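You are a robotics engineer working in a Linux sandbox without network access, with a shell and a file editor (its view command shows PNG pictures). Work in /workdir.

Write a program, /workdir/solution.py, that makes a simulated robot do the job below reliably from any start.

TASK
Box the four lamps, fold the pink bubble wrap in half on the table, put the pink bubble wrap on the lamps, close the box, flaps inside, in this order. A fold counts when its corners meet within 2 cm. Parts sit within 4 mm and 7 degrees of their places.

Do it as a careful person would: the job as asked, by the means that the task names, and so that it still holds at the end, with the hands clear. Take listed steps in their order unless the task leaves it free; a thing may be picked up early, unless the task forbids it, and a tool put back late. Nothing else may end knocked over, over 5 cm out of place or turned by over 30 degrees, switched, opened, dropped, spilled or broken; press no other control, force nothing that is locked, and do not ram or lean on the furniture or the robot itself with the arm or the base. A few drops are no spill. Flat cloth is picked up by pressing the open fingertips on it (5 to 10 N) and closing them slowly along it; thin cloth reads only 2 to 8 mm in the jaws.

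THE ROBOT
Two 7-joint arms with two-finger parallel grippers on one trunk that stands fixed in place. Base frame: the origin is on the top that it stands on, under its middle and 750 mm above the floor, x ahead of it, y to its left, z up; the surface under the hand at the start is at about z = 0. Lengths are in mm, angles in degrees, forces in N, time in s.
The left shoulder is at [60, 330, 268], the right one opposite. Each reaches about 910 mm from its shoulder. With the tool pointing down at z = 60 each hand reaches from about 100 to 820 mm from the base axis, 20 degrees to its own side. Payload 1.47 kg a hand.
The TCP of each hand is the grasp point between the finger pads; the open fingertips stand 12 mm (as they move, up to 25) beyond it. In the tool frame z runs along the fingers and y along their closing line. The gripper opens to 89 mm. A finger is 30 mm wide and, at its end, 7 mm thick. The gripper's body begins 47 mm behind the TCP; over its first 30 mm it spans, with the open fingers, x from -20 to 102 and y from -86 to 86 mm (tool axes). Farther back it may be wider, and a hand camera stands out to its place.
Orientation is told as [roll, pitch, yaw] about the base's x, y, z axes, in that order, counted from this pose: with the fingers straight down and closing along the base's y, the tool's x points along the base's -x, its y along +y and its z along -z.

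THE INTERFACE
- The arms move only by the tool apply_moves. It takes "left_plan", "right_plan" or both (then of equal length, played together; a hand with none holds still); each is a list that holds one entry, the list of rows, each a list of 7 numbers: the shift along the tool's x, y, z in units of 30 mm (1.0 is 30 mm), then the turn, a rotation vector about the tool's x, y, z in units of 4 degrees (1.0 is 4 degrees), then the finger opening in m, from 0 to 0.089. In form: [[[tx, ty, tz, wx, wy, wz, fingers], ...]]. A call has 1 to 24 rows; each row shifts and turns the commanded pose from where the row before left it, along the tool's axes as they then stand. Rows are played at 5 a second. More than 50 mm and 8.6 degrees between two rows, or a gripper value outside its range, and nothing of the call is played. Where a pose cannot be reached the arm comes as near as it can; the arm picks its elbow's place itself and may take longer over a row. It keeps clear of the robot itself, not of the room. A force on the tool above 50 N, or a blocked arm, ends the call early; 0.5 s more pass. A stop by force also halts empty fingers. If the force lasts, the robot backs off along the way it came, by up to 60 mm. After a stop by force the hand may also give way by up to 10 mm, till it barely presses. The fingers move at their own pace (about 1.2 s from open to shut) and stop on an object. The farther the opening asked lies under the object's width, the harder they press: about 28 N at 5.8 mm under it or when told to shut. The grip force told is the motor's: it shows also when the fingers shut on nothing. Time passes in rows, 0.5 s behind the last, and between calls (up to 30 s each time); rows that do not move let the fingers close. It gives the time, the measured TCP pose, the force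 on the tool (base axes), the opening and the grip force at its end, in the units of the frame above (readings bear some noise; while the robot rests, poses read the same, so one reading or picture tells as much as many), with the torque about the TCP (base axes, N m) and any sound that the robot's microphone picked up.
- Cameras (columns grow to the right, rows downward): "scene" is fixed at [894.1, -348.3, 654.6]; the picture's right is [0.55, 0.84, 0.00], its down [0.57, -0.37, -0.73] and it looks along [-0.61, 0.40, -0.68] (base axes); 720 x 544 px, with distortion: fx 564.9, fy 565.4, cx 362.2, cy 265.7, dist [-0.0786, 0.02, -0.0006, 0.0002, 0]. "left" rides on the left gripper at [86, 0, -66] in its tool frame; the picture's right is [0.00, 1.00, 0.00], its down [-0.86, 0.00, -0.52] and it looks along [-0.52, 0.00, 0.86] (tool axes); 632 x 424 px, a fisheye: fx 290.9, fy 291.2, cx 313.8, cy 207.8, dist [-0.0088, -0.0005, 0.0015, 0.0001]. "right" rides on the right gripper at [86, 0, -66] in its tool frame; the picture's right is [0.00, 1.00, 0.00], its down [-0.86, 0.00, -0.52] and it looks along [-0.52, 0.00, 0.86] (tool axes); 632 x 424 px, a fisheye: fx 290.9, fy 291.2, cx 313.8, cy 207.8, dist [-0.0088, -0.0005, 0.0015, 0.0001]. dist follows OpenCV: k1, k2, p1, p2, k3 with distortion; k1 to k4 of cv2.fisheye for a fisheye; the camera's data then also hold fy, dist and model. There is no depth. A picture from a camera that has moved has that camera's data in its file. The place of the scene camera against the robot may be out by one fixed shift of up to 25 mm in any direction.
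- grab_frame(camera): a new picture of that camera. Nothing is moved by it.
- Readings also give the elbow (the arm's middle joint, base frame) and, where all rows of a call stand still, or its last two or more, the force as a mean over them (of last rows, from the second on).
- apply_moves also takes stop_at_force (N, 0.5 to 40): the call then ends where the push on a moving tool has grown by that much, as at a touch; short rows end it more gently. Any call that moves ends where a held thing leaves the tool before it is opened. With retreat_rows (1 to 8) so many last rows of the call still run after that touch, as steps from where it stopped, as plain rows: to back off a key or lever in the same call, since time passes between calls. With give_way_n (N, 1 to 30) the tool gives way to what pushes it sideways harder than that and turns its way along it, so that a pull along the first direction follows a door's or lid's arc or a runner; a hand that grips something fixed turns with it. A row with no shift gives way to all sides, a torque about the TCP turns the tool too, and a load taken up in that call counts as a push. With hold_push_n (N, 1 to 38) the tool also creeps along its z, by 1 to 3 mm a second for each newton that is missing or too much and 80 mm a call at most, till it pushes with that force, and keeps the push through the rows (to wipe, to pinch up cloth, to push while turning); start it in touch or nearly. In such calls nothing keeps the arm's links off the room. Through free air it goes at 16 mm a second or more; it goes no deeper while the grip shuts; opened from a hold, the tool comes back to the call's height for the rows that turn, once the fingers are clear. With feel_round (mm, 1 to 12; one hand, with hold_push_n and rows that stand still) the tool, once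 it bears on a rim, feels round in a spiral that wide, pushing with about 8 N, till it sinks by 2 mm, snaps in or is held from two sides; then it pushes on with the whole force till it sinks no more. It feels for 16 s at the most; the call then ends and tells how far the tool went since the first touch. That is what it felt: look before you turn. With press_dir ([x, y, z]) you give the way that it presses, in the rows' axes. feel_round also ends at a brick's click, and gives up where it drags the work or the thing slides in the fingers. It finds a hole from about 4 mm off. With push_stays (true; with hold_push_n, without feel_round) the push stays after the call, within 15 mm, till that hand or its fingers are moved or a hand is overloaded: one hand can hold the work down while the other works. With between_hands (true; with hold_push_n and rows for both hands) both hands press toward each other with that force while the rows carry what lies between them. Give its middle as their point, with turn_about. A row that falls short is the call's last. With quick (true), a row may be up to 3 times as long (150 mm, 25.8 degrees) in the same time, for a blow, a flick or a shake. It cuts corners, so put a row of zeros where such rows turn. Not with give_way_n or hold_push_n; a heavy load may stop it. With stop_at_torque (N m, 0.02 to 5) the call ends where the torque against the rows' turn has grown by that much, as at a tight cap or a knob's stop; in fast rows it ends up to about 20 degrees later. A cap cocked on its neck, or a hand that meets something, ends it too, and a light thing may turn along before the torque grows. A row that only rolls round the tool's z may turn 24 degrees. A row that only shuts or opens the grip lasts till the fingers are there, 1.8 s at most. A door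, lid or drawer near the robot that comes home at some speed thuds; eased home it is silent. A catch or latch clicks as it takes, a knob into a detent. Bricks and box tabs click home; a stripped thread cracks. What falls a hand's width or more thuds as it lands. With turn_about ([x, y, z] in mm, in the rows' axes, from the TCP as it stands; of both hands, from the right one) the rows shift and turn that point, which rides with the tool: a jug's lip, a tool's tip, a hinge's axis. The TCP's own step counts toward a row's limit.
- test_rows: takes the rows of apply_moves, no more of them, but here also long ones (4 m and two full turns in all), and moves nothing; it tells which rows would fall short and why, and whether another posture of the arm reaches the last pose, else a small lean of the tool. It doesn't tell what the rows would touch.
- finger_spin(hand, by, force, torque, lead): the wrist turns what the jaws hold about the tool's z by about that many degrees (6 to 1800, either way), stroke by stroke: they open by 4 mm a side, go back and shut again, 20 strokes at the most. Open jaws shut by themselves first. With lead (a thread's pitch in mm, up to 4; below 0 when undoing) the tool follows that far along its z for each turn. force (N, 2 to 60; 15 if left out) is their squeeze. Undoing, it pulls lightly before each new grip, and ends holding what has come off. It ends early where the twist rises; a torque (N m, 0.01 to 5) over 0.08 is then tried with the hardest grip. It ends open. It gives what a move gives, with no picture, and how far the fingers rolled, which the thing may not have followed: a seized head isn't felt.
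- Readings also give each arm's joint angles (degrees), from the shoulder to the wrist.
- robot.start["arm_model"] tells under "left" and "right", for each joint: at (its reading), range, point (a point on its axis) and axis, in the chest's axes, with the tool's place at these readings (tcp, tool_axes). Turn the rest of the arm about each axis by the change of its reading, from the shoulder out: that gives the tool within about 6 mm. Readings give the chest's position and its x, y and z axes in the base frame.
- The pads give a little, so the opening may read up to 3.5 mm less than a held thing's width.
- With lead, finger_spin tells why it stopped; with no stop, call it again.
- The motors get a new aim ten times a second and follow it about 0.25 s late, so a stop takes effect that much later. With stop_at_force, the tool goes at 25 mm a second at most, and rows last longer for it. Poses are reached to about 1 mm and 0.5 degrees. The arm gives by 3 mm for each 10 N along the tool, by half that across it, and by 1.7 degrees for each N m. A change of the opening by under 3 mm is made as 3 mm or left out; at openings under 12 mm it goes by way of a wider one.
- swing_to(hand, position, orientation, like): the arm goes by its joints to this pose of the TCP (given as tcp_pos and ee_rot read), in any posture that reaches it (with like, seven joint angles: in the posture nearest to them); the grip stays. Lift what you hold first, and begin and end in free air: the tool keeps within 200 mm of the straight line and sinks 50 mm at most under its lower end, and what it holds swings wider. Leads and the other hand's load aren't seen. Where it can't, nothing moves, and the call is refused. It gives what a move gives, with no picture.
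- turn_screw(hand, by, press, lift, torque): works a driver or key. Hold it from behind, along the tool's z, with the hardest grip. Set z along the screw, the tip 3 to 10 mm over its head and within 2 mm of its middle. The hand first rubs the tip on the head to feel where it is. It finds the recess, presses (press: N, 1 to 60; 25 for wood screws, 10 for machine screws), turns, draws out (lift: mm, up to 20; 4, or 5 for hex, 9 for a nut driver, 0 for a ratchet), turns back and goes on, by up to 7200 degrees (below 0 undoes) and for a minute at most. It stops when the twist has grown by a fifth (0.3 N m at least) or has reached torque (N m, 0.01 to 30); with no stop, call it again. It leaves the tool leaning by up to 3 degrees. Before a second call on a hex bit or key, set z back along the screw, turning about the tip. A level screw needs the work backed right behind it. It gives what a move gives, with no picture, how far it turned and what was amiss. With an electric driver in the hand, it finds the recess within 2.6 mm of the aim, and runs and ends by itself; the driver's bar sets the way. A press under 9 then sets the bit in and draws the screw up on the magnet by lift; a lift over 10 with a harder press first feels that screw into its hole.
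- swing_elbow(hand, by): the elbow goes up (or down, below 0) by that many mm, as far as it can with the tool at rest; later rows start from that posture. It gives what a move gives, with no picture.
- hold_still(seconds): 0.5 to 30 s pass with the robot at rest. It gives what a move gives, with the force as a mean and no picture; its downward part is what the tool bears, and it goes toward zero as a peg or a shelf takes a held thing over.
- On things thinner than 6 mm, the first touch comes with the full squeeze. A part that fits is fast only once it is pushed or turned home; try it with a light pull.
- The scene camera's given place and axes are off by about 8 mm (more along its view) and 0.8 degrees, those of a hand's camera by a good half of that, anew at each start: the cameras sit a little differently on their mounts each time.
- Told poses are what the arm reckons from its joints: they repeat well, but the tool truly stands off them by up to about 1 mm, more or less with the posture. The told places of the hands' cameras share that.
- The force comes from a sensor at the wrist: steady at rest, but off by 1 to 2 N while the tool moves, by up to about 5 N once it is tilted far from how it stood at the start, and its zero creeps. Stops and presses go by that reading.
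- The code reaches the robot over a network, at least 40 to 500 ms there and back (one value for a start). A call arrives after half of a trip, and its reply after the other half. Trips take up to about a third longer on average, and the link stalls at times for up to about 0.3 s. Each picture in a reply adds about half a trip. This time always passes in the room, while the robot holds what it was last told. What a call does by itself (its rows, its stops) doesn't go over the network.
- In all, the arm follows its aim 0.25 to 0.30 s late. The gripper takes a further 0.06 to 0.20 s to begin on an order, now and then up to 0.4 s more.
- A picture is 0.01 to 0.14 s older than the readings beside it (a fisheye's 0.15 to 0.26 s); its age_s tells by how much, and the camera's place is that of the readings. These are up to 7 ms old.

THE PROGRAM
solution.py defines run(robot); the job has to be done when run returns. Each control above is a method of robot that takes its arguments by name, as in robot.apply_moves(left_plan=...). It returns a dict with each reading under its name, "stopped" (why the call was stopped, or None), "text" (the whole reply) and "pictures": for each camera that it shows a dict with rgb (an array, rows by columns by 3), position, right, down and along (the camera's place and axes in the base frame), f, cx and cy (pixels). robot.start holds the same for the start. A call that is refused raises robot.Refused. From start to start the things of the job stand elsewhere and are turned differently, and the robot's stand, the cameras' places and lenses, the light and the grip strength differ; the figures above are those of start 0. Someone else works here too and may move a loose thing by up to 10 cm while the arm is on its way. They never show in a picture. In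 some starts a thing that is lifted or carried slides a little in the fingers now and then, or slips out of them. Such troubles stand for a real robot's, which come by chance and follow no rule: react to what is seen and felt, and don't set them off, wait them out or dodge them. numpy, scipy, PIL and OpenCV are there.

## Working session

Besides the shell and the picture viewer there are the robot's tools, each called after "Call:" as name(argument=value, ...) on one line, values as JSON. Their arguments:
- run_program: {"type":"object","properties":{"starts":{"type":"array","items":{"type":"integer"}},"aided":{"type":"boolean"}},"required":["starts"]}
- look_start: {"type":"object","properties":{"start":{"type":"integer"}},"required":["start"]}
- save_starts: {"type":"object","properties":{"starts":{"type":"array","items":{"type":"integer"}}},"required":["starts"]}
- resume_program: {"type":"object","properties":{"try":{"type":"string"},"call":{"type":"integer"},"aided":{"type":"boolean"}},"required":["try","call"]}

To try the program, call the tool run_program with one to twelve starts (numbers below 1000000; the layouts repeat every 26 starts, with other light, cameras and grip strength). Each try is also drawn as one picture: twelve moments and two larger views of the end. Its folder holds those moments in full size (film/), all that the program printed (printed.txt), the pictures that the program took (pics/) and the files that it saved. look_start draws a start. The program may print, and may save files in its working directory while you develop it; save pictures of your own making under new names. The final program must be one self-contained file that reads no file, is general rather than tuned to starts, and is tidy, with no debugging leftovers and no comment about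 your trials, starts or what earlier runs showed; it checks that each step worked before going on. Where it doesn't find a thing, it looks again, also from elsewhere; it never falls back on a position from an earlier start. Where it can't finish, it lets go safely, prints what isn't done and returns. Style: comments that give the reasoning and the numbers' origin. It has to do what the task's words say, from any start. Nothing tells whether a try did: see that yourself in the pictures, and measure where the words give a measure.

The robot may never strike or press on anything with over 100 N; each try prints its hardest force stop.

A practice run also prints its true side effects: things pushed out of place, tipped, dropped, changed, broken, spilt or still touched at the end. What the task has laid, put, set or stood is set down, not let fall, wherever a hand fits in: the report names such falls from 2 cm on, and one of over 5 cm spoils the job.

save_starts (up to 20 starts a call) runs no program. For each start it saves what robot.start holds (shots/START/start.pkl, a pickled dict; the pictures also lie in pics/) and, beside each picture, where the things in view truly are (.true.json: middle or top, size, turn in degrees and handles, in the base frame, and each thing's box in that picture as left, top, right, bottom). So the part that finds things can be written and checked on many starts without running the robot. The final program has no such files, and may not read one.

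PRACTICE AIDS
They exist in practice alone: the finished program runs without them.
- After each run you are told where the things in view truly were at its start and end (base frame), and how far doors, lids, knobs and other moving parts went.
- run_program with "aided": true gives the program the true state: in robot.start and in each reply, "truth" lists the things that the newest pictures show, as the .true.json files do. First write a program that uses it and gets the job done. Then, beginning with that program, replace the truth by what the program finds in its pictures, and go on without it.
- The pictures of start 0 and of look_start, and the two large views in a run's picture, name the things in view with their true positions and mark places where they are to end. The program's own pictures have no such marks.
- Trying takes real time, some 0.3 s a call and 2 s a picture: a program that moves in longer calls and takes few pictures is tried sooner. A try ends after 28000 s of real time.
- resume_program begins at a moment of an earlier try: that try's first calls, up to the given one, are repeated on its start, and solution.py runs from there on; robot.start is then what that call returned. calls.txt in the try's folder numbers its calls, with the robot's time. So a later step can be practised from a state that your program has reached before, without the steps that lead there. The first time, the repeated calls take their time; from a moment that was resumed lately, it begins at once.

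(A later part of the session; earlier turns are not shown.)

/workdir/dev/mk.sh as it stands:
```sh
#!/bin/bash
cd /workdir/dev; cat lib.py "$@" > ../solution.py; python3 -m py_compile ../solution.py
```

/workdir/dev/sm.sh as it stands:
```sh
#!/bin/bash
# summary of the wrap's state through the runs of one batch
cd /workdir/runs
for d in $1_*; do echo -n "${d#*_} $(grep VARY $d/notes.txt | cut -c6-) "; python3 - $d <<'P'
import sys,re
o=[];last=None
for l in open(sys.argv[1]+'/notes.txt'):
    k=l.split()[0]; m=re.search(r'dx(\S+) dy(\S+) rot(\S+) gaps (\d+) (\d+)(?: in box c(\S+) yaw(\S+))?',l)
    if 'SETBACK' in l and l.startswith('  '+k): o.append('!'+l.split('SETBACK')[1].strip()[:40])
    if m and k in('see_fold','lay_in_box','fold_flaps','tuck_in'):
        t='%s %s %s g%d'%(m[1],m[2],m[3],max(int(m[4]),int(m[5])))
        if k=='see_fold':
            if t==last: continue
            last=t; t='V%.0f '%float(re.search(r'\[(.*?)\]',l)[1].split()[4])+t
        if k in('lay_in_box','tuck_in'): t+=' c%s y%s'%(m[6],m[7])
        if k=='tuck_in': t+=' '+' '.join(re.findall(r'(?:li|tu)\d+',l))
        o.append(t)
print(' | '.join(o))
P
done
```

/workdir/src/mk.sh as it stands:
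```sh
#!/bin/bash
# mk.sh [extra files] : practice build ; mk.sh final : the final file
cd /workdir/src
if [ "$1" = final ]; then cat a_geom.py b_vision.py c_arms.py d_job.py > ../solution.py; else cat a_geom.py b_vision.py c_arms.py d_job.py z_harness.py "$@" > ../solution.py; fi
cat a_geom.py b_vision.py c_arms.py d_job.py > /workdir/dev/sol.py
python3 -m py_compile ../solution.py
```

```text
truly, at the start (base frame, mm): mailer box middle [388.0, -192.0, 30.0], turned -71.0 degrees; long wrapped lamp middle [364.0, 251.0, 21.0], turned -92.0 degrees; short wrapped lamp middle [319.0, 177.0, 21.0], turned -95.0 degrees; long wrapped lamp middle [295.0, 109.0, 21.0], turned -90.0 degrees; long wrapped lamp middle [304.0, 4.0, 21.0], turned -85.0 degrees; pink bubble wrap middle [540.0, 115.0, 2.0], its own corners [[458.0, 270.0, 2.0], [458.0, -40.0, 3.0], [622.0, -40.0, 2.0], [622.0, 270.0, 2.0]], 100% lying open; table top [350.0, 50.0, 0.0], turned -90.0 degrees; lamps top [388.0, -192.0, 45.0], turned -71.0 degrees; mailer box left flap middle [346.0, -61.0, 58.0], turned to 180.1 degrees (shut 0.0, open 180.0); mailer box lid middle [558.0, -134.0, 60.0], turned to 180.9 degrees (shut 0.0, open 180.0); mailer box right flap middle [433.0, -317.0, 76.0], turned to 152.1 degrees (shut 0.0, open 180.0); mailer box tuck flap middle [647.0, -103.0, 74.0], turned to 68.0 degrees (shut 90.0, open 0.0); white weighing tray middle [295.0, 358.0, 13.0], turned -90.0 degrees; green pass sticker middle [350.0, 459.0, 1.0], turned -70.0 degrees; marker pen middle [460.0, 470.0, 9.0], turned -70.0 degrees; green pass sticker middle [300.0, 455.0, 1.0], turned -80.0 degrees
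truly, at the end (base frame, mm): mailer box middle [482.0, -77.0, 30.0], turned 0.0 degrees; long wrapped lamp middle [553.0, -78.0, 24.0], turned 1.0 degrees; short wrapped lamp middle [463.0, -81.0, 24.0], turned -3.0 degrees; long wrapped lamp middle [511.0, -80.0, 24.0], turned -2.0 degrees; long wrapped lamp middle [410.0, -76.0, 24.0], turned 3.0 degrees; pink bubble wrap middle [481.0, -85.0, 49.0], its own corners [[404.0, -156.0, 40.0], [400.0, -159.0, 44.0], [564.0, -139.0, 50.0], [568.0, -160.0, 44.0]], 50% lying open; table top [350.0, 50.0, 0.0], turned -90.0 degrees; lamps top [482.0, -77.0, 45.0], turned 0.0 degrees; mailer box left flap middle [419.0, -75.0, 59.0], turned to 1.0 degrees (shut 0.0, open 180.0); mailer box lid middle [482.0, -75.0, 62.0], turned to 0.4 degrees (shut 0.0, open 180.0); mailer box right flap middle [545.0, -75.0, 59.0], turned to 1.0 degrees (shut 0.0, open 180.0); parcel scale tare button middle [237.0, 591.0, 19.0], slid to -0.0 (shut 0.0, open 2.0); parcel scale middle [345.0, 665.0, 9.0], turned -90.0 degrees; green pass sticker middle [250.0, 451.0, 1.0], turned -90.0 degrees; green pass sticker middle [300.0, 455.0, 1.0], turned -80.0 degrees; sticker sheet middle [300.0, 455.0, 0.0], turned -86.0 degrees
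truly, parts that move: mailer box left flap turns from 0 (shut) to 180 (open) degrees: 180.1 at the start, -0 to 180.7 on the way, 1 at the end; mailer box lid turns from 0 (shut) to 180 (open) degrees: 180.9 at the start, 0.1 to 186.9 on the way, 0.4 at the end; mailer box right flap turns from 0 (shut) to 180 (open) degrees: 152.1 at the start, -0 to 152.7 on the way, 1 at the end; mailer box tuck flap turns from 90 (shut) to 0 (open) degrees: 68 at the start, 0.8 to 87.6 on the way, 87.6 at the end; parcel scale tare button slides from 0 (shut) to 2 (open) mm: -0 at the start, -0 to -0 on the way, -0 at the end; print key slides from 0 (shut) to 3 (open) mm: -0 at the start, -0 to -0 on the way, -0 at the end
Could not box the four lamps: the box is not to be seen under the lamp
Could not put the wrap on the lamps: the wrap is no longer where it was seen
Done.
END wrap top57 dx-4 dy+8 rot+23 gaps 6 22 in box c(-1,-8) yaw-1

start 737: the program ran to its end; ended at 663 s after 314 calls; force stops 0; side effects: none; picture: runs/053_start737/film.png
truly, at the start (base frame, mm): mailer box middle [296.0, -216.0, 30.0], turned -95.0 degrees; long wrapped lamp middle [280.0, 202.0, 21.0], turned -91.0 degrees; short wrapped lamp middle [310.0, 130.0, 21.0], turned -88.0 degrees; long wrapped lamp middle [307.0, 63.0, 21.0], turned -88.0 degrees; long wrapped lamp middle [345.0, -4.0, 21.0], turned -88.0 degrees; pink bubble wrap middle [540.0, 65.0, 2.0], its own corners [[458.0, 220.0, 2.0], [457.0, -90.0, 3.0], [622.0, -90.0, 2.0], [623.0, 220.0, 2.0]], 100% lying open; table top [350.0, 0.0, 0.0], turned -90.0 degrees; lamps top [296.0, -216.0, 45.0], turned -95.0 degrees; mailer box lid middle [475.0, -233.0, 60.0], turned to 180.9 degrees (shut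 0.0, open 180.0); mailer box tuck flap middle [568.0, -241.0, 74.0], turned to 68.0 degrees (shut 90.0, open 0.0); mailer box left flap middle [311.0, -80.0, 58.0], turned to 180.1 degrees (shut 0.0, open 180.0); white weighing tray middle [295.0, 308.0, 13.0], turned -90.0 degrees; mailer box right flap middle [286.0, -349.0, 76.0], turned to 152.1 degrees (shut 0.0, open 180.0); marker pen middle [460.0, 420.0, 9.0], turned -70.0 degrees; green pass sticker middle [350.0, 408.0, 1.0], turned -70.0 degrees; green pass sticker middle [300.0, 405.0, 1.0], turned -80.0 degrees
truly, at the end (base frame, mm): mailer box middle [481.0, -125.0, 30.0], turned -1.0 degrees; long wrapped lamp middle [553.0, -126.0, 24.0], turned 1.0 degrees; short wrapped lamp middle [462.0, -131.0, 24.0], turned -4.0 degrees; long wrapped lamp middle [510.0, -127.0, 24.0], turned -2.0 degrees; long wrapped lamp middle [409.0, -122.0, 24.0], turned 3.0 degrees; pink bubble wrap middle [484.0, -121.0, 49.0], its own corners [[406.0, -192.0, 41.0], [404.0, -197.0, 46.0], [568.0, -178.0, 50.0], [571.0, -193.0, 45.0]], 51% lying open; table top [350.0, 0.0, 0.0], turned -90.0 degrees; lamps top [481.0, -125.0, 45.0], turned -1.0 degrees; mailer box left flap middle [418.0, -122.0, 59.0], turned to 1.0 degrees (shut 0.0, open 180.0); mailer box lid middle [481.0, -123.0, 62.0], turned to 0.0 degrees (shut 0.0, open 180.0); mailer box right flap middle [544.0, -123.0, 59.0], turned to 1.0 degrees (shut 0.0, open 180.0); parcel scale tare button middle [238.0, 541.0, 19.0], slid to -0.0 (shut 0.0, open 2.0); parcel scale middle [345.0, 615.0, 9.0], turned -90.0 degrees; green pass sticker middle [250.0, 401.0, 1.0], turned -90.0 degrees; green pass sticker middle [300.0, 405.0, 1.0], turned -80.0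 degrees; sticker sheet middle [300.0, 405.0, 0.0], turned -86.0 degrees
truly, parts that move: mailer box lid turns from 0 (shut) to 180 (open) degrees: 180.9 at the start, 0 to 186.4 on the way, 0 at the end; mailer box tuck flap turns from 90 (shut) to 0 (open) degrees: 68 at the start, 15.2 to 87.1 on the way, 87.1 at the end; mailer box left flap turns from 0 (shut) to 180 (open) degrees: 180.1 at the start, -0 to 180.7 on the way, 1 at the end; mailer box right flap turns from 0 (shut) to 180 (open) degrees: 152.1 at the start, -0 to 152.7 on the way, 1 at the end; parcel scale tare button slides from 0 (shut) to 2 (open) mm: -0 at the start, -0 to -0 on the way, -0 at the end; print key slides from 0 (shut) to 3 (open) mm: -0 at the start, -0 to -0 on the way, -0 at the end
Done.
END wrap top57 dx-2 dy+4 rot+19 gaps 7 16 in box c(2,4) yaw0 (-7

start 764: the program ran to its end; ended at 551 s after 289 calls; force stops 0; side effects: none; picture: runs/053_start764/film.png
truly, at the start (base frame, mm): mailer box middle [408.0, -187.0, 30.0], turned -18.0 degrees; long wrapped lamp middle [303.0, 254.0, 21.0], turned -94.0 degrees; short wrapped lamp middle [342.0, 181.0, 21.0], turned -93.0 degrees; long wrapped lamp middle [296.0, 109.0, 21.0], turned -88.0 degrees; long wrapped lamp middle [345.0, 22.0, 21.0], turned -93.0 degrees; pink bubble wrap middle [540.0, 115.0, 2.0], its own corners [[458.0, 270.0, 2.0], [458.0, -40.0, 3.0], [622.0, -40.0, 2.0], [623.0, 270.0, 2.0]], 100% lying open; table top [350.0, 50.0, 0.0], turned -90.0 degrees; lamps top [408.0, -187.0, 45.0], turned -18.0 degrees; mailer box lid middle [465.0, -16.0, 60.0], turned to 180.9 degrees (shut 0.0, open 180.0); mailer box left flap middle [279.0, -141.0, 58.0], turned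 to 180.1 degrees (shut 0.0, open 180.0); mailer box tuck flap middle [494.0, 73.0, 74.0], turned to 68.0 degrees (shut 90.0, open 0.0); mailer box right flap middle [535.0, -227.0, 76.0], turned to 152.1 degrees (shut 0.0, open 180.0); white weighing tray middle [295.0, 358.0, 13.0], turned -90.0 degrees; green pass sticker middle [300.0, 455.0, 1.0], turned -80.0 degrees; green pass sticker middle [350.0, 458.0, 1.0], turned -70.0 degrees; sticker sheet middle [300.0, 455.0, 0.0], turned -86.0 degrees
truly, at the end (base frame, mm): mailer box middle [482.0, -82.0, 30.0], turned -1.0 degrees; long wrapped lamp middle [554.0, -84.0, 24.0], turned 0.0 degrees; short wrapped lamp middle [462.0, -85.0, 24.0], turned -5.0 degrees; long wrapped lamp middle [510.0, -83.0, 24.0], turned -2.0 degrees; long wrapped lamp middle [411.0, -81.0, 24.0], turned 3.0 degrees; pink bubble wrap middle [486.0, -86.0, 49.0], its own corners [[405.0, -151.0, 41.0], [405.0, -162.0, 44.0], [569.0, -150.0, 50.0], [570.0, -158.0, 45.0]], 50% lying open; table top [350.0, 50.0, 0.0], turned -90.0 degrees; lamps top [482.0, -82.0, 45.0], turned -1.0 degrees; mailer box left flap middle [419.0, -79.0, 59.0], turned to 1.0 degrees (shut 0.0, open 180.0); mailer box lid middle [482.0, -80.0, 62.0], turned to 0.2 degrees (shut 0.0, open 180.0); mailer box right flap middle [545.0, -81.0, 59.0], turned to 1.0 degrees (shut 0.0, open 180.0); parcel scale tare button middle [238.0, 591.0, 19.0], slid to -0.0 (shut 0.0, open 2.0); parcel scale middle [345.0, 665.0, 9.0], turned -90.0 degrees; green pass sticker middle [250.0, 451.0, 1.0], turned -90.0 degrees; green pass sticker middle [300.0, 455.0, 1.0], turned -80.0 degrees; sticker sheet middle [300.0, 455.0, 0.0], turned -86.0 degrees
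truly, parts that move: mailer box lid turns from 0 (shut) to 180 (open) degrees: 180.9 at the start, 0.2 to 186.4 on the way, 0.2 at the end; mailer box left flap turns from 0 (shut) to 180 (open) degrees: 180.1 at the start, -0 to 180.6 on the way, 1 at the end; mailer box tuck flap turns from 90 (shut) to 0 (open) degrees: 68 at the start, 13.2 to 87.3 on the way, 87.3 at the end; mailer box right flap turns from 0 (shut) to 180 (open) degrees: 152.1 at the start, -0 to 152.7 on the way, 1 at the end; parcel scale tare button slides from 0 (shut) to 2 (open) mm: -0 at the start, -0 to -0 on the way, -0 at the end
Done.
END wrap top58 dx-0 dy-2 rot+17 gaps 11 9 in box c(4,-3) yaw-1 (

start 791: the program ran to its end; ended at 660 s after 358 calls; force stops 0; side effects: none; picture: runs/053_start791/film.png
truly, at the start (base frame, mm): mailer box middle [307.0, -281.0, 30.0], turned -55.0 degrees; long wrapped lamp middle [321.0, 154.0, 21.0], turned -93.0 degrees; short wrapped lamp middle [274.0, 78.0, 21.0], turned -90.0 degrees; long wrapped lamp middle [296.0, 14.0, 21.0], turned -86.0 degrees; long wrapped lamp middle [272.0, -72.0, 21.0], turned -90.0 degrees; pink bubble wrap middle [540.0, 15.0, 2.0], its own corners [[458.0, 170.0, 2.0], [457.0, -140.0, 3.0], [622.0, -140.0, 2.0], [623.0, 170.0, 2.0]], 100% lying open; table top [350.0, -50.0, 0.0], turned -90.0 degrees; lamps top [307.0, -281.0, 45.0], turned -55.0 degrees; mailer box lid middle [455.0, -179.0, 60.0], turned to 180.9 degrees (shut 0.0, open 180.0); mailer box left flap middle [231.0, -167.0, 58.0], turned to 180.1 degrees (shut 0.0, open 180.0); white weighing tray middle [295.0, 258.0, 13.0], turned -90.0 degrees; mailer box tuck flap middle [532.0, -126.0, 74.0],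 turned to 68.0 degrees (shut 90.0, open 0.0); marker pen middle [460.0, 370.0, 9.0], turned -70.0 degrees; mailer box right flap middle [384.0, -389.0, 76.0], turned to 152.1 degrees (shut 0.0, open 180.0); green pass sticker middle [350.0, 358.0, 1.0], turned -70.0 degrees; green pass sticker middle [300.0, 355.0, 1.0], turned -80.0 degrees
truly, at the end (base frame, mm): mailer box middle [482.0, -178.0, 30.0], turned -1.0 degrees; long wrapped lamp middle [554.0, -179.0, 24.0], turned -1.0 degrees; short wrapped lamp middle [464.0, -180.0, 24.0], turned -3.0 degrees; long wrapped lamp middle [511.0, -181.0, 24.0], turned -4.0 degrees; long wrapped lamp middle [410.0, -174.0, 24.0], turned 3.0 degrees; pink bubble wrap middle [478.0, -178.0, 49.0], its own corners [[390.0, -239.0, 42.0], [393.0, -244.0, 46.0], [558.0, -245.0, 50.0], [553.0, -260.0, 45.0]], 49% lying open; table top [350.0, -50.0, 0.0], turned -90.0 degrees; lamps top [482.0, -178.0, 45.0], turned -1.0 degrees; mailer box left flap middle [419.0, -175.0, 59.0], turned to 1.0 degrees (shut 0.0, open 180.0); mailer box lid middle [482.0, -176.0, 62.0], turned to 0.5 degrees (shut 0.0, open 180.0); mailer box right flap middle [545.0, -177.0, 59.0], turned to 1.0 degrees (shut 0.0, open 180.0); mailer box tuck flap middle [480.0, -265.0, 47.0], turned to 87.6 degrees (shut 90.0, open 0.0); parcel scale tare button middle [238.0, 491.0, 19.0], slid to -0.0 (shut 0.0, open 2.0); parcel scale middle [345.0, 565.0, 9.0], turned -90.0 degrees; green pass sticker middle [250.0, 351.0, 1.0], turned -90.0 degrees; green pass sticker middle [300.0, 355.0, 1.0], turned -80.0 degrees
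truly, parts that move: mailer box lid turns from 0 (shut) to 180 (open) degrees: 180.9 at the start, 0.5 to 186.6 on the way, 0.5 at the end; mailer box left flap turns from 0 (shut) to 180 (open) degrees: 180.1 at the start, -0 to 180.6 on the way, 1 at the end; mailer box tuck flap turns from 90 (shut) to 0 (open) degrees: 68 at the start, 21.6 to 87.6 on the way, 87.6 at the end; mailer box right flap turns from 0 (shut) to 180 (open) degrees: 152.1 at the start, -0 to 158.7 on the way, 1 at the end; parcel scale tare button slides from 0 (shut) to 2 (open) mm: -0 at the start, -0 to -0 on the way, -0 at the end; print key slides from 0 (shut) to 3 (open) mm: -0 at the start, -0 to -0 on the way, -0 at the end
Could not box the four lamps: the box is not to be seen under the lamp
Could not put the wrap on the lamps: the wrap is no longer where it was seen
Done.
END wrap top57 dx+3 dy+6 rot+19 gaps 7 17 in box c(-3,0) yaw-6 (

start 818: the program ran to its end; ended at 643 s after 335 calls; force stops 0; side effects: none; picture: runs/053_start818/film.png
truly, at the start (base frame, mm): mailer box middle [466.0, -271.0, 30.0], turned 76.0 degrees; long wrapped lamp middle [325.0, 148.0, 21.0], turned -92.0 degrees; short wrapped lamp middle [341.0, 75.0, 21.0], turned -95.0 degrees; long wrapped lamp middle [318.0, 11.0, 21.0], turned -89.0 degrees; long wrapped lamp middle [225.0, -91.0, 21.0], turned -67.0 degrees; pink bubble wrap middle [540.0, 15.0, 2.0], its own corners [[458.0, 170.0, 2.0], [457.0, -140.0, 3.0], [622.0, -140.0, 2.0], [623.0, 170.0, 2.0]], 100% lying open; table top [350.0, -50.0, 0.0], turned -90.0 degrees; lamps top [466.0, -271.0, 45.0], turned 76.0 degrees; mailer box right flap middle [497.0, -142.0, 76.0], turned to 152.1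 degrees (shut 0.0, open 180.0); mailer box lid middle [292.0, -226.0, 60.0], turned to 180.9 degrees (shut 0.0, open 180.0); mailer box left flap middle [430.0, -403.0, 58.0], turned to 180.1 degrees (shut 0.0, open 180.0); mailer box tuck flap middle [201.0, -204.0, 74.0], turned to 68.0 degrees (shut 90.0, open 0.0); white weighing tray middle [295.0, 258.0, 13.0], turned -90.0 degrees; marker pen middle [460.0, 370.0, 9.0], turned -70.0 degrees; green pass sticker middle [350.0, 358.0, 1.0], turned -70.0 degrees; green pass sticker middle [300.0, 355.0, 1.0], turned -80.0 degrees
truly, at the end (base frame, mm): mailer box middle [481.0, -177.0, 30.0], turned -1.0 degrees; long wrapped lamp middle [552.0, -179.0, 24.0], turned 0.0 degrees; short wrapped lamp middle [462.0, -179.0, 24.0], turned -3.0 degrees; long wrapped lamp middle [508.0, -179.0, 24.0], turned -3.0 degrees; long wrapped lamp middle [409.0, -173.0, 24.0], turned 2.0 degrees; pink bubble wrap middle [479.0, -180.0, 49.0], its own corners [[396.0, -250.0, 40.0], [400.0, -251.0, 45.0], [564.0, -238.0, 50.0], [561.0, -255.0, 45.0]], 49% lying open; table top [350.0, -50.0, 0.0], turned -90.0 degrees; lamps top [481.0, -177.0, 45.0], turned -1.0 degrees; mailer box left flap middle [418.0, -174.0, 59.0], turned to 1.0 degrees (shut 0.0, open 180.0); mailer box lid middle [481.0, -175.0, 63.0], turned to 0.7 degrees (shut 0.0, open 180.0); mailer box right flap middle [543.0, -175.0, 59.0], turned to 1.0 degrees (shut 0.0, open 180.0); mailer box tuck flap middle [479.0, -263.0, 48.0], turned to 87.8 degrees (shut 90.0, open 0.0); parcel scale tare button middle [238.0, 491.0, 19.0], slid to -0.0 (shut 0.0, open 2.0); parcel scale middle [345.0, 565.0, 9.0], turned -90.0 degrees; green pass sticker middle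 [250.0, 351.0, 1.0], turned -90.0 degrees; green pass sticker middle [300.0, 355.0, 1.0], turned -80.0 degrees
truly, parts that move: mailer box right flap turns from 0 (shut) to 180 (open) degrees: 152.1 at the start, -0 to 152.7 on the way, 1 at the end; mailer box lid turns from 0 (shut) to 180 (open) degrees: 180.9 at the start, 0.7 to 186.4 on the way, 0.7 at the end; mailer box left flap turns from 0 (shut) to 180 (open) degrees: 180.1 at the start, -0 to 180.6 on the way, 1 at the end; mailer box tuck flap turns from 90 (shut) to 0 (open) degrees: 68 at the start, 22.4 to 87.8 on the way, 87.8 at the end; parcel scale tare button slides from 0 (shut) to 2 (open) mm: -0 at the start, -0 to -0 on the way, -0 at the end; print key slides from 0 (shut) to 3 (open) mm: -0 at the start, -0 to -0 on the way, -0 at the end
Could not box the four lamps: the box is not to be seen under the lamp
Could not put the wrap on the lamps: the wrap is no longer where it was seen
Done.
END wrap top57 dx+3 dy+8 rot+17 gaps 6 18 in box c(-1,-3) yaw0 (

start 845: the program ran to its end; ended at 569 s after 290 calls; force stops 0; side effects: none; picture: runs/053_start845/film.png
truly, at the start (base frame, mm): mailer box middle [439.0, -202.0, 30.0], turned -78.0 degrees; long wrapped lamp middle [245.0, 262.0, 21.0], turned -91.0 degrees; short wrapped lamp middle [244.0, 183.0, 21.0], turned -99.0 degrees; long wrapped lamp middle [261.0, 111.0, 21.0], turned 89.0 degrees; long wrapped lamp middle [225.0, 13.0, 21.0], turned -62.0 degrees; pink bubble wrap middle [540.0, 115.0, 2.0], its own corners [[458.0, 270.0, 2.0], [458.0, -40.0, 3.0], [622.0, -40.0, 2.0], [622.0, 270.0, 2.0]], 100% lying open; table top [350.0, 50.0, 0.0], turned -90.0 degrees; lamps top [439.0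, -202.0, 45.0], turned -78.0 degrees; mailer box left flap middle [412.0, -67.0, 58.0], turned to 180.1 degrees (shut 0.0, open 180.0); marker pen middle [460.0, 470.0, 9.0], turned -70.0 degrees; mailer box right flap middle [470.0, -331.0, 76.0], turned to 152.1 degrees (shut 0.0, open 180.0); white weighing tray middle [295.0, 358.0, 13.0], turned -90.0 degrees; green pass sticker middle [350.0, 459.0, 1.0], turned -70.0 degrees; mailer box lid middle [615.0, -163.0, 60.0], turned to 180.9 degrees (shut 0.0, open 180.0); packing card middle [580.0, 520.0, 1.0], turned -2.0 degrees; green pass sticker middle [300.0, 455.0, 1.0], turned -80.0 degrees
truly, at the end (base frame, mm): mailer box middle [480.0, -82.0, 30.0], turned -1.0 degrees; long wrapped lamp middle [552.0, -84.0, 24.0], turned 1.0 degrees; short wrapped lamp middle [461.0, -85.0, 24.0], turned -3.0 degrees; long wrapped lamp middle [508.0, -85.0, 24.0], turned 177.0 degrees; long wrapped lamp middle [408.0, -83.0, 24.0], turned 3.0 degrees; pink bubble wrap middle [483.0, -77.0, 49.0], its own corners [[401.0, -143.0, 43.0], [403.0, -151.0, 47.0], [567.0, -137.0, 50.0], [565.0, -152.0, 44.0]], 49% lying open; table top [350.0, 50.0, 0.0], turned -90.0 degrees; lamps top [480.0, -82.0, 45.0], turned -1.0 degrees; mailer box left flap middle [417.0, -79.0, 59.0], turned to 1.0 degrees (shut 0.0, open 180.0); mailer box lid middle [480.0, -80.0, 62.0], turned to 0.6 degrees (shut 0.0, open 180.0); mailer box right flap middle [543.0, -80.0, 59.0], turned to 1.0 degrees (shut 0.0, open 180.0); parcel scale tare button middle [237.0, 591.0, 19.0], slid to -0.0 (shut 0.0, open 2.0); parcel scale middle [345.0, 665.0, 9.0], turned -90.0 degrees; green pass sticker middle [250.0, 451.0, 1.0], turned -90.0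 degrees; green pass sticker middle [300.0, 455.0, 1.0], turned -80.0 degrees; sticker sheet middle [300.0, 455.0, 0.0], turned -86.0 degrees
truly, parts that move: mailer box left flap turns from 0 (shut) to 180 (open) degrees: 180.1 at the start, -0 to 180.7 on the way, 1 at the end; mailer box right flap turns from 0 (shut) to 180 (open) degrees: 152.1 at the start, -0 to 152.6 on the way, 1 at the end; mailer box lid turns from 0 (shut) to 180 (open) degrees: 180.9 at the start, 0.6 to 185.5 on the way, 0.6 at the end; parcel scale tare button slides from 0 (shut) to 2 (open) mm: -0 at the start, -0 to -0 on the way, -0 at the end; mailer box tuck flap turns from 90 (shut) to 0 (open) degrees: 68 at the start, 18.9 to 87.7 on the way, 87.7 at the end
Done.
END wrap top57 dx+2 dy+4 rot+22 gaps 9 16 in box c(2,5) yaw-2 (-

start 872: the program ran to its end; ended at 169 s after 122 calls; force stops 0; side effects: none; picture: runs/053_start872/film.png
truly, at the start (base frame, mm): mailer box middle [317.0, -157.0, 30.0], turned -15.0 degrees; long wrapped lamp middle [218.0, 254.0, 21.0], turned -88.0 degrees; short wrapped lamp middle [310.0, 180.0, 21.0], turned -88.0 degrees; long wrapped lamp middle [331.0, 112.0, 21.0], turned -95.0 degrees; long wrapped lamp middle [286.0, 28.0, 21.0], turned -86.0 degrees; pink bubble wrap middle [540.0, 115.0, 2.0], its own corners [[458.0, 270.0, 2.0], [458.0, -40.0, 3.0], [622.0, -40.0, 2.0], [623.0, 270.0, 2.0]], 100% lying open; table top [350.0, 50.0, 0.0], turned -90.0 degrees; lamps top [317.0, -157.0, 45.0], turned -15.0 degrees; mailer box tuck flap middle [385.0, 107.0, 74.0], turned to 68.0 degrees (shut 90.0, open 0.0); mailer box right flap middle [446.0, -189.0, 76.0], turned to 152.1 degrees (shut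 0.0, open 180.0); mailer box lid middle [362.0, 17.0, 60.0], turned to 180.9 degrees (shut 0.0, open 180.0); white weighing tray middle [295.0, 358.0, 13.0], turned -90.0 degrees; mailer box left flap middle [185.0, -121.0, 58.0], turned to 180.1 degrees (shut 0.0, open 180.0); green pass sticker middle [350.0, 458.0, 1.0], turned -70.0 degrees; marker pen middle [460.0, 470.0, 9.0], turned -70.0 degrees; green pass sticker middle [300.0, 455.0, 1.0], turned -80.0 degrees
truly, at the end (base frame, mm): mailer box middle [500.0, -199.0, 30.0], turned -90.0 degrees; long wrapped lamp middle [218.0, 254.0, 21.0], turned -88.0 degrees; short wrapped lamp middle [310.0, 180.0, 21.0], turned -88.0 degrees; long wrapped lamp middle [331.0, 112.0, 21.0], turned -95.0 degrees; long wrapped lamp middle [286.0, 28.0, 21.0], turned -86.0 degrees; pink bubble wrap middle [556.0, 117.0, 2.0], its own corners [[446.0, 254.0, 2.0], [505.0, -51.0, 3.0], [667.0, -19.0, 2.0], [607.0, 285.0, 2.0]], 100% lying open; table top [350.0, 50.0, 0.0], turned -90.0 degrees; lamps top [500.0, -199.0, 45.0], turned -90.0 degrees; parcel scale tare button middle [238.0, 591.0, 19.0], slid to -0.0 (shut 0.0, open 2.0); parcel scale middle [345.0, 665.0, 9.0], turned -90.0 degrees; green pass sticker middle [250.0, 451.0, 1.0], turned -90.0 degrees; green pass sticker middle [300.0, 455.0, 1.0], turned -80.0 degrees; sticker sheet middle [300.0, 455.0, 0.0], turned -86.0 degrees; mailer box left flap middle [502.0, -62.0, 58.0], turned to 180.2 degrees (shut 0.0, open 180.0); green pass sticker middle [350.0, 458.0, 1.0], turned -70.0 degrees; white weighing tray middle [295.0, 358.0, 13.0], turned -90.0 degrees
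truly, parts that move: mailer box tuck flap turns from 90 (shut) to 0 (open) degrees: 68 at the start, 68 to 68 on the way, 68 at the end; mailer box right flap turns from 0 (shut) to 180 (open) degrees: 152.1 at the start, 152.1 to 152.2 on the way, 152.2 at the end; mailer box lid turns from 0 (shut) to 180 (open) degrees: 180.9 at the start, 180.9 to 181.3 on the way, 181.3 at the end; mailer box left flap turns from 0 (shut) to 180 (open) degrees: 180.1 at the start, 180.1 to 180.2 on the way, 180.2 at the end; parcel scale tare button slides from 0 (shut) to 2 (open) mm: -0 at the start, -0 to -0 on the way, -0 at the end
Could not box the four lamps: swing_to was refused: it found no way there; nothing moved
Could not box the four lamps: swing_to was refused: it found no way there; nothing moved
Could not box the four lamps: swing_to was refused: it found no way there; nothing moved
Could not box the four lamps: swing_to was refused: it found no way there; nothing moved
Could not box the four lamps: swing_to was refused: it found no way there; nothing moved
Could not box the four lamps: swing_to was refused: it found no way there; nothing moved
Could not box the four lamps: swing_to was refused: it found no way there; nothing moved
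Not done: box the four lamps; fold the wrap in half; put the wrap on the lamps; close the box
END wrap top3 dx+0 dy-310 rot+1 gaps 311 310

start 899: the program ran to its end; ended at 551 s after 319 calls; force stops 0; side effects: none; picture: runs/053_start899/film.png
truly, at the start (base frame, mm): mailer box middle [344.0, -232.0, 30.0], turned -17.0 degrees; long wrapped lamp middle [304.0, 208.0, 21.0], turned -90.0 degrees; short wrapped lamp middle [327.0, 140.0, 21.0], turned -89.0 degrees; long wrapped lamp middle [338.0, 63.0, 21.0], turned -87.0 degrees; long wrapped lamp middle [220.0, -49.0, 21.0], turned -73.0 degrees; pink bubble wrap middle [540.0, 65.0, 2.0], its own corners [[458.0, 220.0, 2.0], [457.0, -90.0, 3.0], [622.0, -90.0, 2.0], [623.0, 220.0, 2.0]], 100% lying open; lamps top [344.0, -232.0, 45.0], turned -17.0 degrees; mailer box lid middle [398.0, -61.0, 60.0], turned to 180.9 degrees (shut 0.0, open 180.0); mailer box right flap middle [471.0, -270.0, 76.0], turned to 152.1 degrees (shut 0.0, open 180.0); mailer box tuck flap middle [425.0, 29.0, 74.0], turned to 68.0 degrees (shut 90.0, open 0.0); mailer box left flap middle [214.0, -189.0, 58.0], turned to 180.1 degrees (shut 0.0, open 180.0); white weighing tray middle [295.0, 308.0, 13.0], turned -90.0 degrees; marker pen middle [460.0, 420.0, 9.0], turned -70.0 degrees; green pass sticker middle [350.0, 408.0, 1.0], turned -70.0 degrees; green pass sticker middle [300.0, 405.0, 1.0], turned -80.0 degrees; sticker sheet middle [300.0, 405.0, 0.0], turned -86.0 degrees
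truly, at the end (base frame, mm): mailer box middle [475.0, -89.0, 30.0], turned -4.0 degrees; long wrapped lamp middle [546.0, -94.0, 24.0], turned -1.0 degrees; short wrapped lamp middle [456.0, -90.0, 24.0], turned -6.0 degrees; long wrapped lamp middle [503.0, -93.0, 24.0], turned -5.0 degrees; long wrapped lamp middle [403.0, -84.0, 24.0], turned -1.0 degrees; pink bubble wrap middle [474.0, -67.0, 49.0], its own corners [[383.0, -120.0, 46.0], [392.0, -135.0, 49.0], [557.0, -131.0, 50.0], [545.0, -150.0, 46.0]], 49% lying open; table top [350.0, 0.0, 0.0], turned -90.0 degrees; lamps top [475.0, -89.0, 45.0], turned -4.0 degrees; mailer box tuck flap middle [468.0, -180.0, 116.0], turned to 23.2 degrees (shut 90.0, open 0.0); mailer box lid middle [475.0, -82.0, 90.0], turned to 18.6 degrees (shut 0.0, open 180.0); mailer box left flap middle [412.0, -82.0, 60.0], turned to 2.0 degrees (shut 0.0, open 180.0); mailer box right flap middle [538.0, -91.0, 60.0], turned to 2.0 degrees (shut 0.0, open 180.0); parcel scale tare button middle [238.0, 541.0, 19.0], slid to -0.0 (shut 0.0, open 2.0); parcel scale middle [345.0, 615.0, 9.0], turned -90.0 degrees; green pass sticker middle [250.0, 401.0, 1.0], turned -90.0 degrees; green pass sticker middle [300.0, 405.0, 1.0], turned -80.0 degrees
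truly, parts that move: mailer box lid turns from 0 (shut) to 180 (open) degrees: 180.9 at the start, 0.1 to 185.6 on the way, 18.6 at the end; mailer box right flap turns from 0 (shut) to 180 (open) degrees: 152.1 at the start, -0 to 152.7 on the way, 2 at the end; mailer box tuck flap turns from 90 (shut) to 0 (open) degrees: 68 at the start, 0 to 68 on the way, 23.2 at the end; mailer box left flap turns from 0 (shut) to 180 (open) degrees: 180.1 at the start, -0 to 180.7 on the way, 2 at the end; parcel scale tare button slides from 0 (shut) to 2 (open) mm: -0 at the start, -0 to -0 on the way, -0 at the end
Could not close the box: the lid does not stay shut
Could not close the box: swing_to was refused: it found no way there; nothing moved
Could not close the box: swing_to was refused: it found no way there; nothing moved
Could not close the box: swing_to was refused: it found no way there; nothing moved
Not done: close the box
END wrap top58 dx+10 dy+4 rot+33 gaps 18 23 in box c(-2,21) yaw-

start 926: the program ran to its end; ended at 619 s after 292 calls; force stops 0; side effects: none; picture: runs/053_start926/film.png
truly, at the start (base frame, mm): mailer box middle [404.0, -272.0, 30.0], turned 26.0 degrees; long wrapped lamp middle [320.0, 158.0, 21.0], turned -83.0 degrees; short wrapped lamp middle [300.0, 71.0, 21.0], turned -90.0 degrees; long wrapped lamp middle [310.0, 10.0, 21.0], turned -88.0 degrees; pink bubble wrap middle [540.0, 15.0, 2.0], its own corners [[458.0, 170.0, 2.0], [457.0, -140.0, 3.0], [622.0, -140.0, 2.0], [623.0, 170.0, 2.0]], 100% lying open; table top [350.0, -50.0, 0.0], turned -90.0 degrees; lamps top [404.0, -272.0, 45.0], turned 26.0 degrees; mailer box right flap middle [522.0, -212.0, 76.0], turned to 152.1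 degrees (shut 0.0, open 180.0); mailer box lid middle [325.0, -110.0, 60.0], turned to 180.9 degrees (shut 0.0, open 180.0); mailer box tuck flap middle [284.0, -26.0, 74.0], turned to 68.0 degrees (shut 90.0, open 0.0); mailer box left flap middle [279.0, -330.0, 58.0], turned to 180.1 degrees (shut 0.0, open 180.0); white weighing tray middle [295.0, 258.0, 13.0], turned -90.0 degrees; marker pen middle [460.0, 370.0, 9.0], turned -70.0 degrees; green pass sticker middle [350.0, 358.0, 1.0], turned -70.0 degrees; green pass sticker middle [300.0, 355.0, 1.0], turned -80.0 degrees; sticker sheet middle [300.0, 355.0, 0.0], turned -86.0 degrees
truly, at the end (base frame, mm): mailer box middle [483.0, -175.0, 30.0], turned -2.0 degrees; long wrapped lamp middle [554.0, -178.0, 24.0], turned -2.0 degrees; short wrapped lamp middle [464.0, -178.0, 24.0], turned -5.0 degrees; long wrapped lamp middle [511.0, -177.0, 24.0], turned -5.0 degrees; long wrapped lamp middle [411.0, -171.0, 24.0], turned 1.0 degrees; pink bubble wrap middle [479.0, -174.0, 49.0], its own corners [[394.0, -238.0, 42.0], [395.0, -243.0, 46.0], [560.0, -241.0, 50.0], [558.0, -250.0, 45.0]], 48% lying open; table top [350.0, -50.0, 0.0], turned -90.0 degrees; lamps top [483.0, -175.0, 45.0], turned -2.0 degrees; mailer box left flap middle [420.0, -171.0, 59.0], turned to 1.0 degrees (shut 0.0, open 180.0); mailer box lid middle [483.0, -173.0, 63.0], turned to 0.9 degrees (shut 0.0, open 180.0); mailer box right flap middle [546.0, -175.0, 59.0], turned to 1.0 degrees (shut 0.0, open 180.0); parcel scale tare button middle [238.0, 491.0, 19.0], slid to -0.0 (shut 0.0, open 2.0); parcel scale middle [345.0, 565.0, 9.0], turned -90.0 degrees; green pass sticker middle [250.0, 351.0, 1.0], turned -90.0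 degrees; green pass sticker middle [300.0, 355.0, 1.0], turned -80.0 degrees; sticker sheet middle [300.0, 355.0, 0.0], turned -86.0 degrees
truly, parts that move: mailer box right flap turns from 0 (shut) to 180 (open) degrees: 152.1 at the start, -0 to 152.7 on the way, 1 at the end; mailer box lid turns from 0 (shut) to 180 (open) degrees: 180.9 at the start, 0.2 to 186.6 on the way, 0.9 at the end; mailer box tuck flap turns from 90 (shut) to 0 (open) degrees: 68 at the start, 2.7 to 88 on the way, 88 at the end; mailer box left flap turns from 0 (shut) to 180 (open) degrees: 180.1 at the start, -0 to 180.7 on the way, 1 at the end; parcel scale tare button slides from 0 (shut) to 2 (open) mm: -0 at the start, -0 to -0 on the way, -0 at the end
Done.
END wrap top57 dx+1 dy+2 rot+13 gaps 6 10 in box c(-4,0) yaw-2 (
```

```bash
cd /workdir; ls; wc -l src/*.py; cat mk.sh; dev/sm.sh 053
```

```text
__pycache__
dev
mk.sh
pics
runs
shots
solution.py
src
start0
x
  117 src/a_geom.py
  448 src/b_vision.py
  170 src/c_arms.py
  697 src/d_job.py
   26 src/r_state.py
   22 src/res.py
   91 src/z_harness.py
 1571 total
#!/bin/bash
/workdir/src/mk.sh "$@"
start629 9.5 0.0 fake 3 V135 -4 -6 +9 g13 | V133 -4 +10 +15 g20 | -2 +4 +17 g15 c(4,-11) y-2 | -3 +10 +21 g23 | -2 +10 +23 g23 c(2,-7) y-1 li0 tu87
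start656 9.5 140.5 fake 2 !the box is not to be seen under the lamp | !the box is not to be seen under the lamp | !the box is not to be seen under the lamp | !the box is not to be seen under the lamp | !the box is not to be seen under the lamp | !the box is not to be seen under the lamp | !the box is not to be seen under the lamp
start683 8.0 140.5 fake 4 !the lamp is not in the fingers | V134 +6 +4 +19 g16 | +10 +5 +26 g22 c(2,-6) y-7 | +3 +8 +22 g20 | +4 +4 +22 g17 c(-7,1) y-6 li0 tu87
start710 9.5 140.5 fake 1 !the box is not to be seen under the lamp | V133 -2 +10 +17 g20 | !the wrap is no longer where it was seen | -6 +4 +15 g15 c(3,-13) y-3 | -5 +10 +19 g22 | -4 +8 +23 g22 c(-1,-8) y-1 li0 tu88
start737 9.5 0.0 fake 2 V138 -2 -8 +10 g13 | V134 -2 +6 +13 g14 | +1 +3 +16 g12 c(7,-2) y-1 | -4 +8 +13 g16 | -2 +4 +19 g16 c(2,4) y0 li0 tu87
start764 8.0 140.5 fake 5 V136 +4 -4 +18 g15 | +0 -5 +10 g11 c(5,-9) y-1 | -2 +0 +11 g9 | -0 -2 +17 g11 c(4,-3) y-1 li0 tu87
start791 8.0 0.0 fake 1 !the box is not to be seen under the lamp | V134 +5 +4 +20 g16 | V135 +6 +7 +22 g20 | !the wrap is no longer where it was seen | +10 +6 +25 g22 c(0,-8) y-6 | +4 +8 +19 g20 | +3 +6 +19 g17 c(-3,0) y-6 li0 tu88
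start818 8.0 140.5 fake 1 !the box is not to be seen under the lamp | V136 +2 -6 +10 g11 | !the wrap is no longer where it was seen | +6 +6 +18 g17 c(8,-7) y-2 | -0 +10 +12 g18 | +3 +8 +17 g18 c(-1,-3) y0 li1 tu88
start845 9.5 140.5 fake 5 V133 -3 +9 +12 g16 | +2 +3 +18 g13 c(5,-2) y-3 | +1 +6 +21 g18 | +2 +4 +22 g16 c(2,5) y-2 li1 tu88
start872 8.0 0.0 fake 3 !swing_to was refused: it found no way th | !swing_to was refused: it found no way th | !swing_to was refused: it found no way th | !swing_to was refused: it found no way th | !swing_to was refused: it found no way th | !swing_to was refused: it found no way th | !swing_to was refused: it found no way th
start899 8.0 140.5 fake 2 V131 +0 +4 +15 g14 | +18 -8 +33 g34 c(-16,16) y0 | +8 +6 +31 g23 | +10 +4 +33 g23 c(-2,21) y-6 li19 tu23 | !the lid does not stay shut | !swing_to was refused: it found no way th | !swing_to was refused: it found no way th | !swing_to was refused: it found no way th
start926 8.0 140.5 fake 3 V139 +0 -5 +6 g8 | +8 -1 +16 g13 c(5,-5) y-3 | +0 +5 +10 g12 | +1 +2 +13 g10 c(-4,0) y-2 li1 tu88
```

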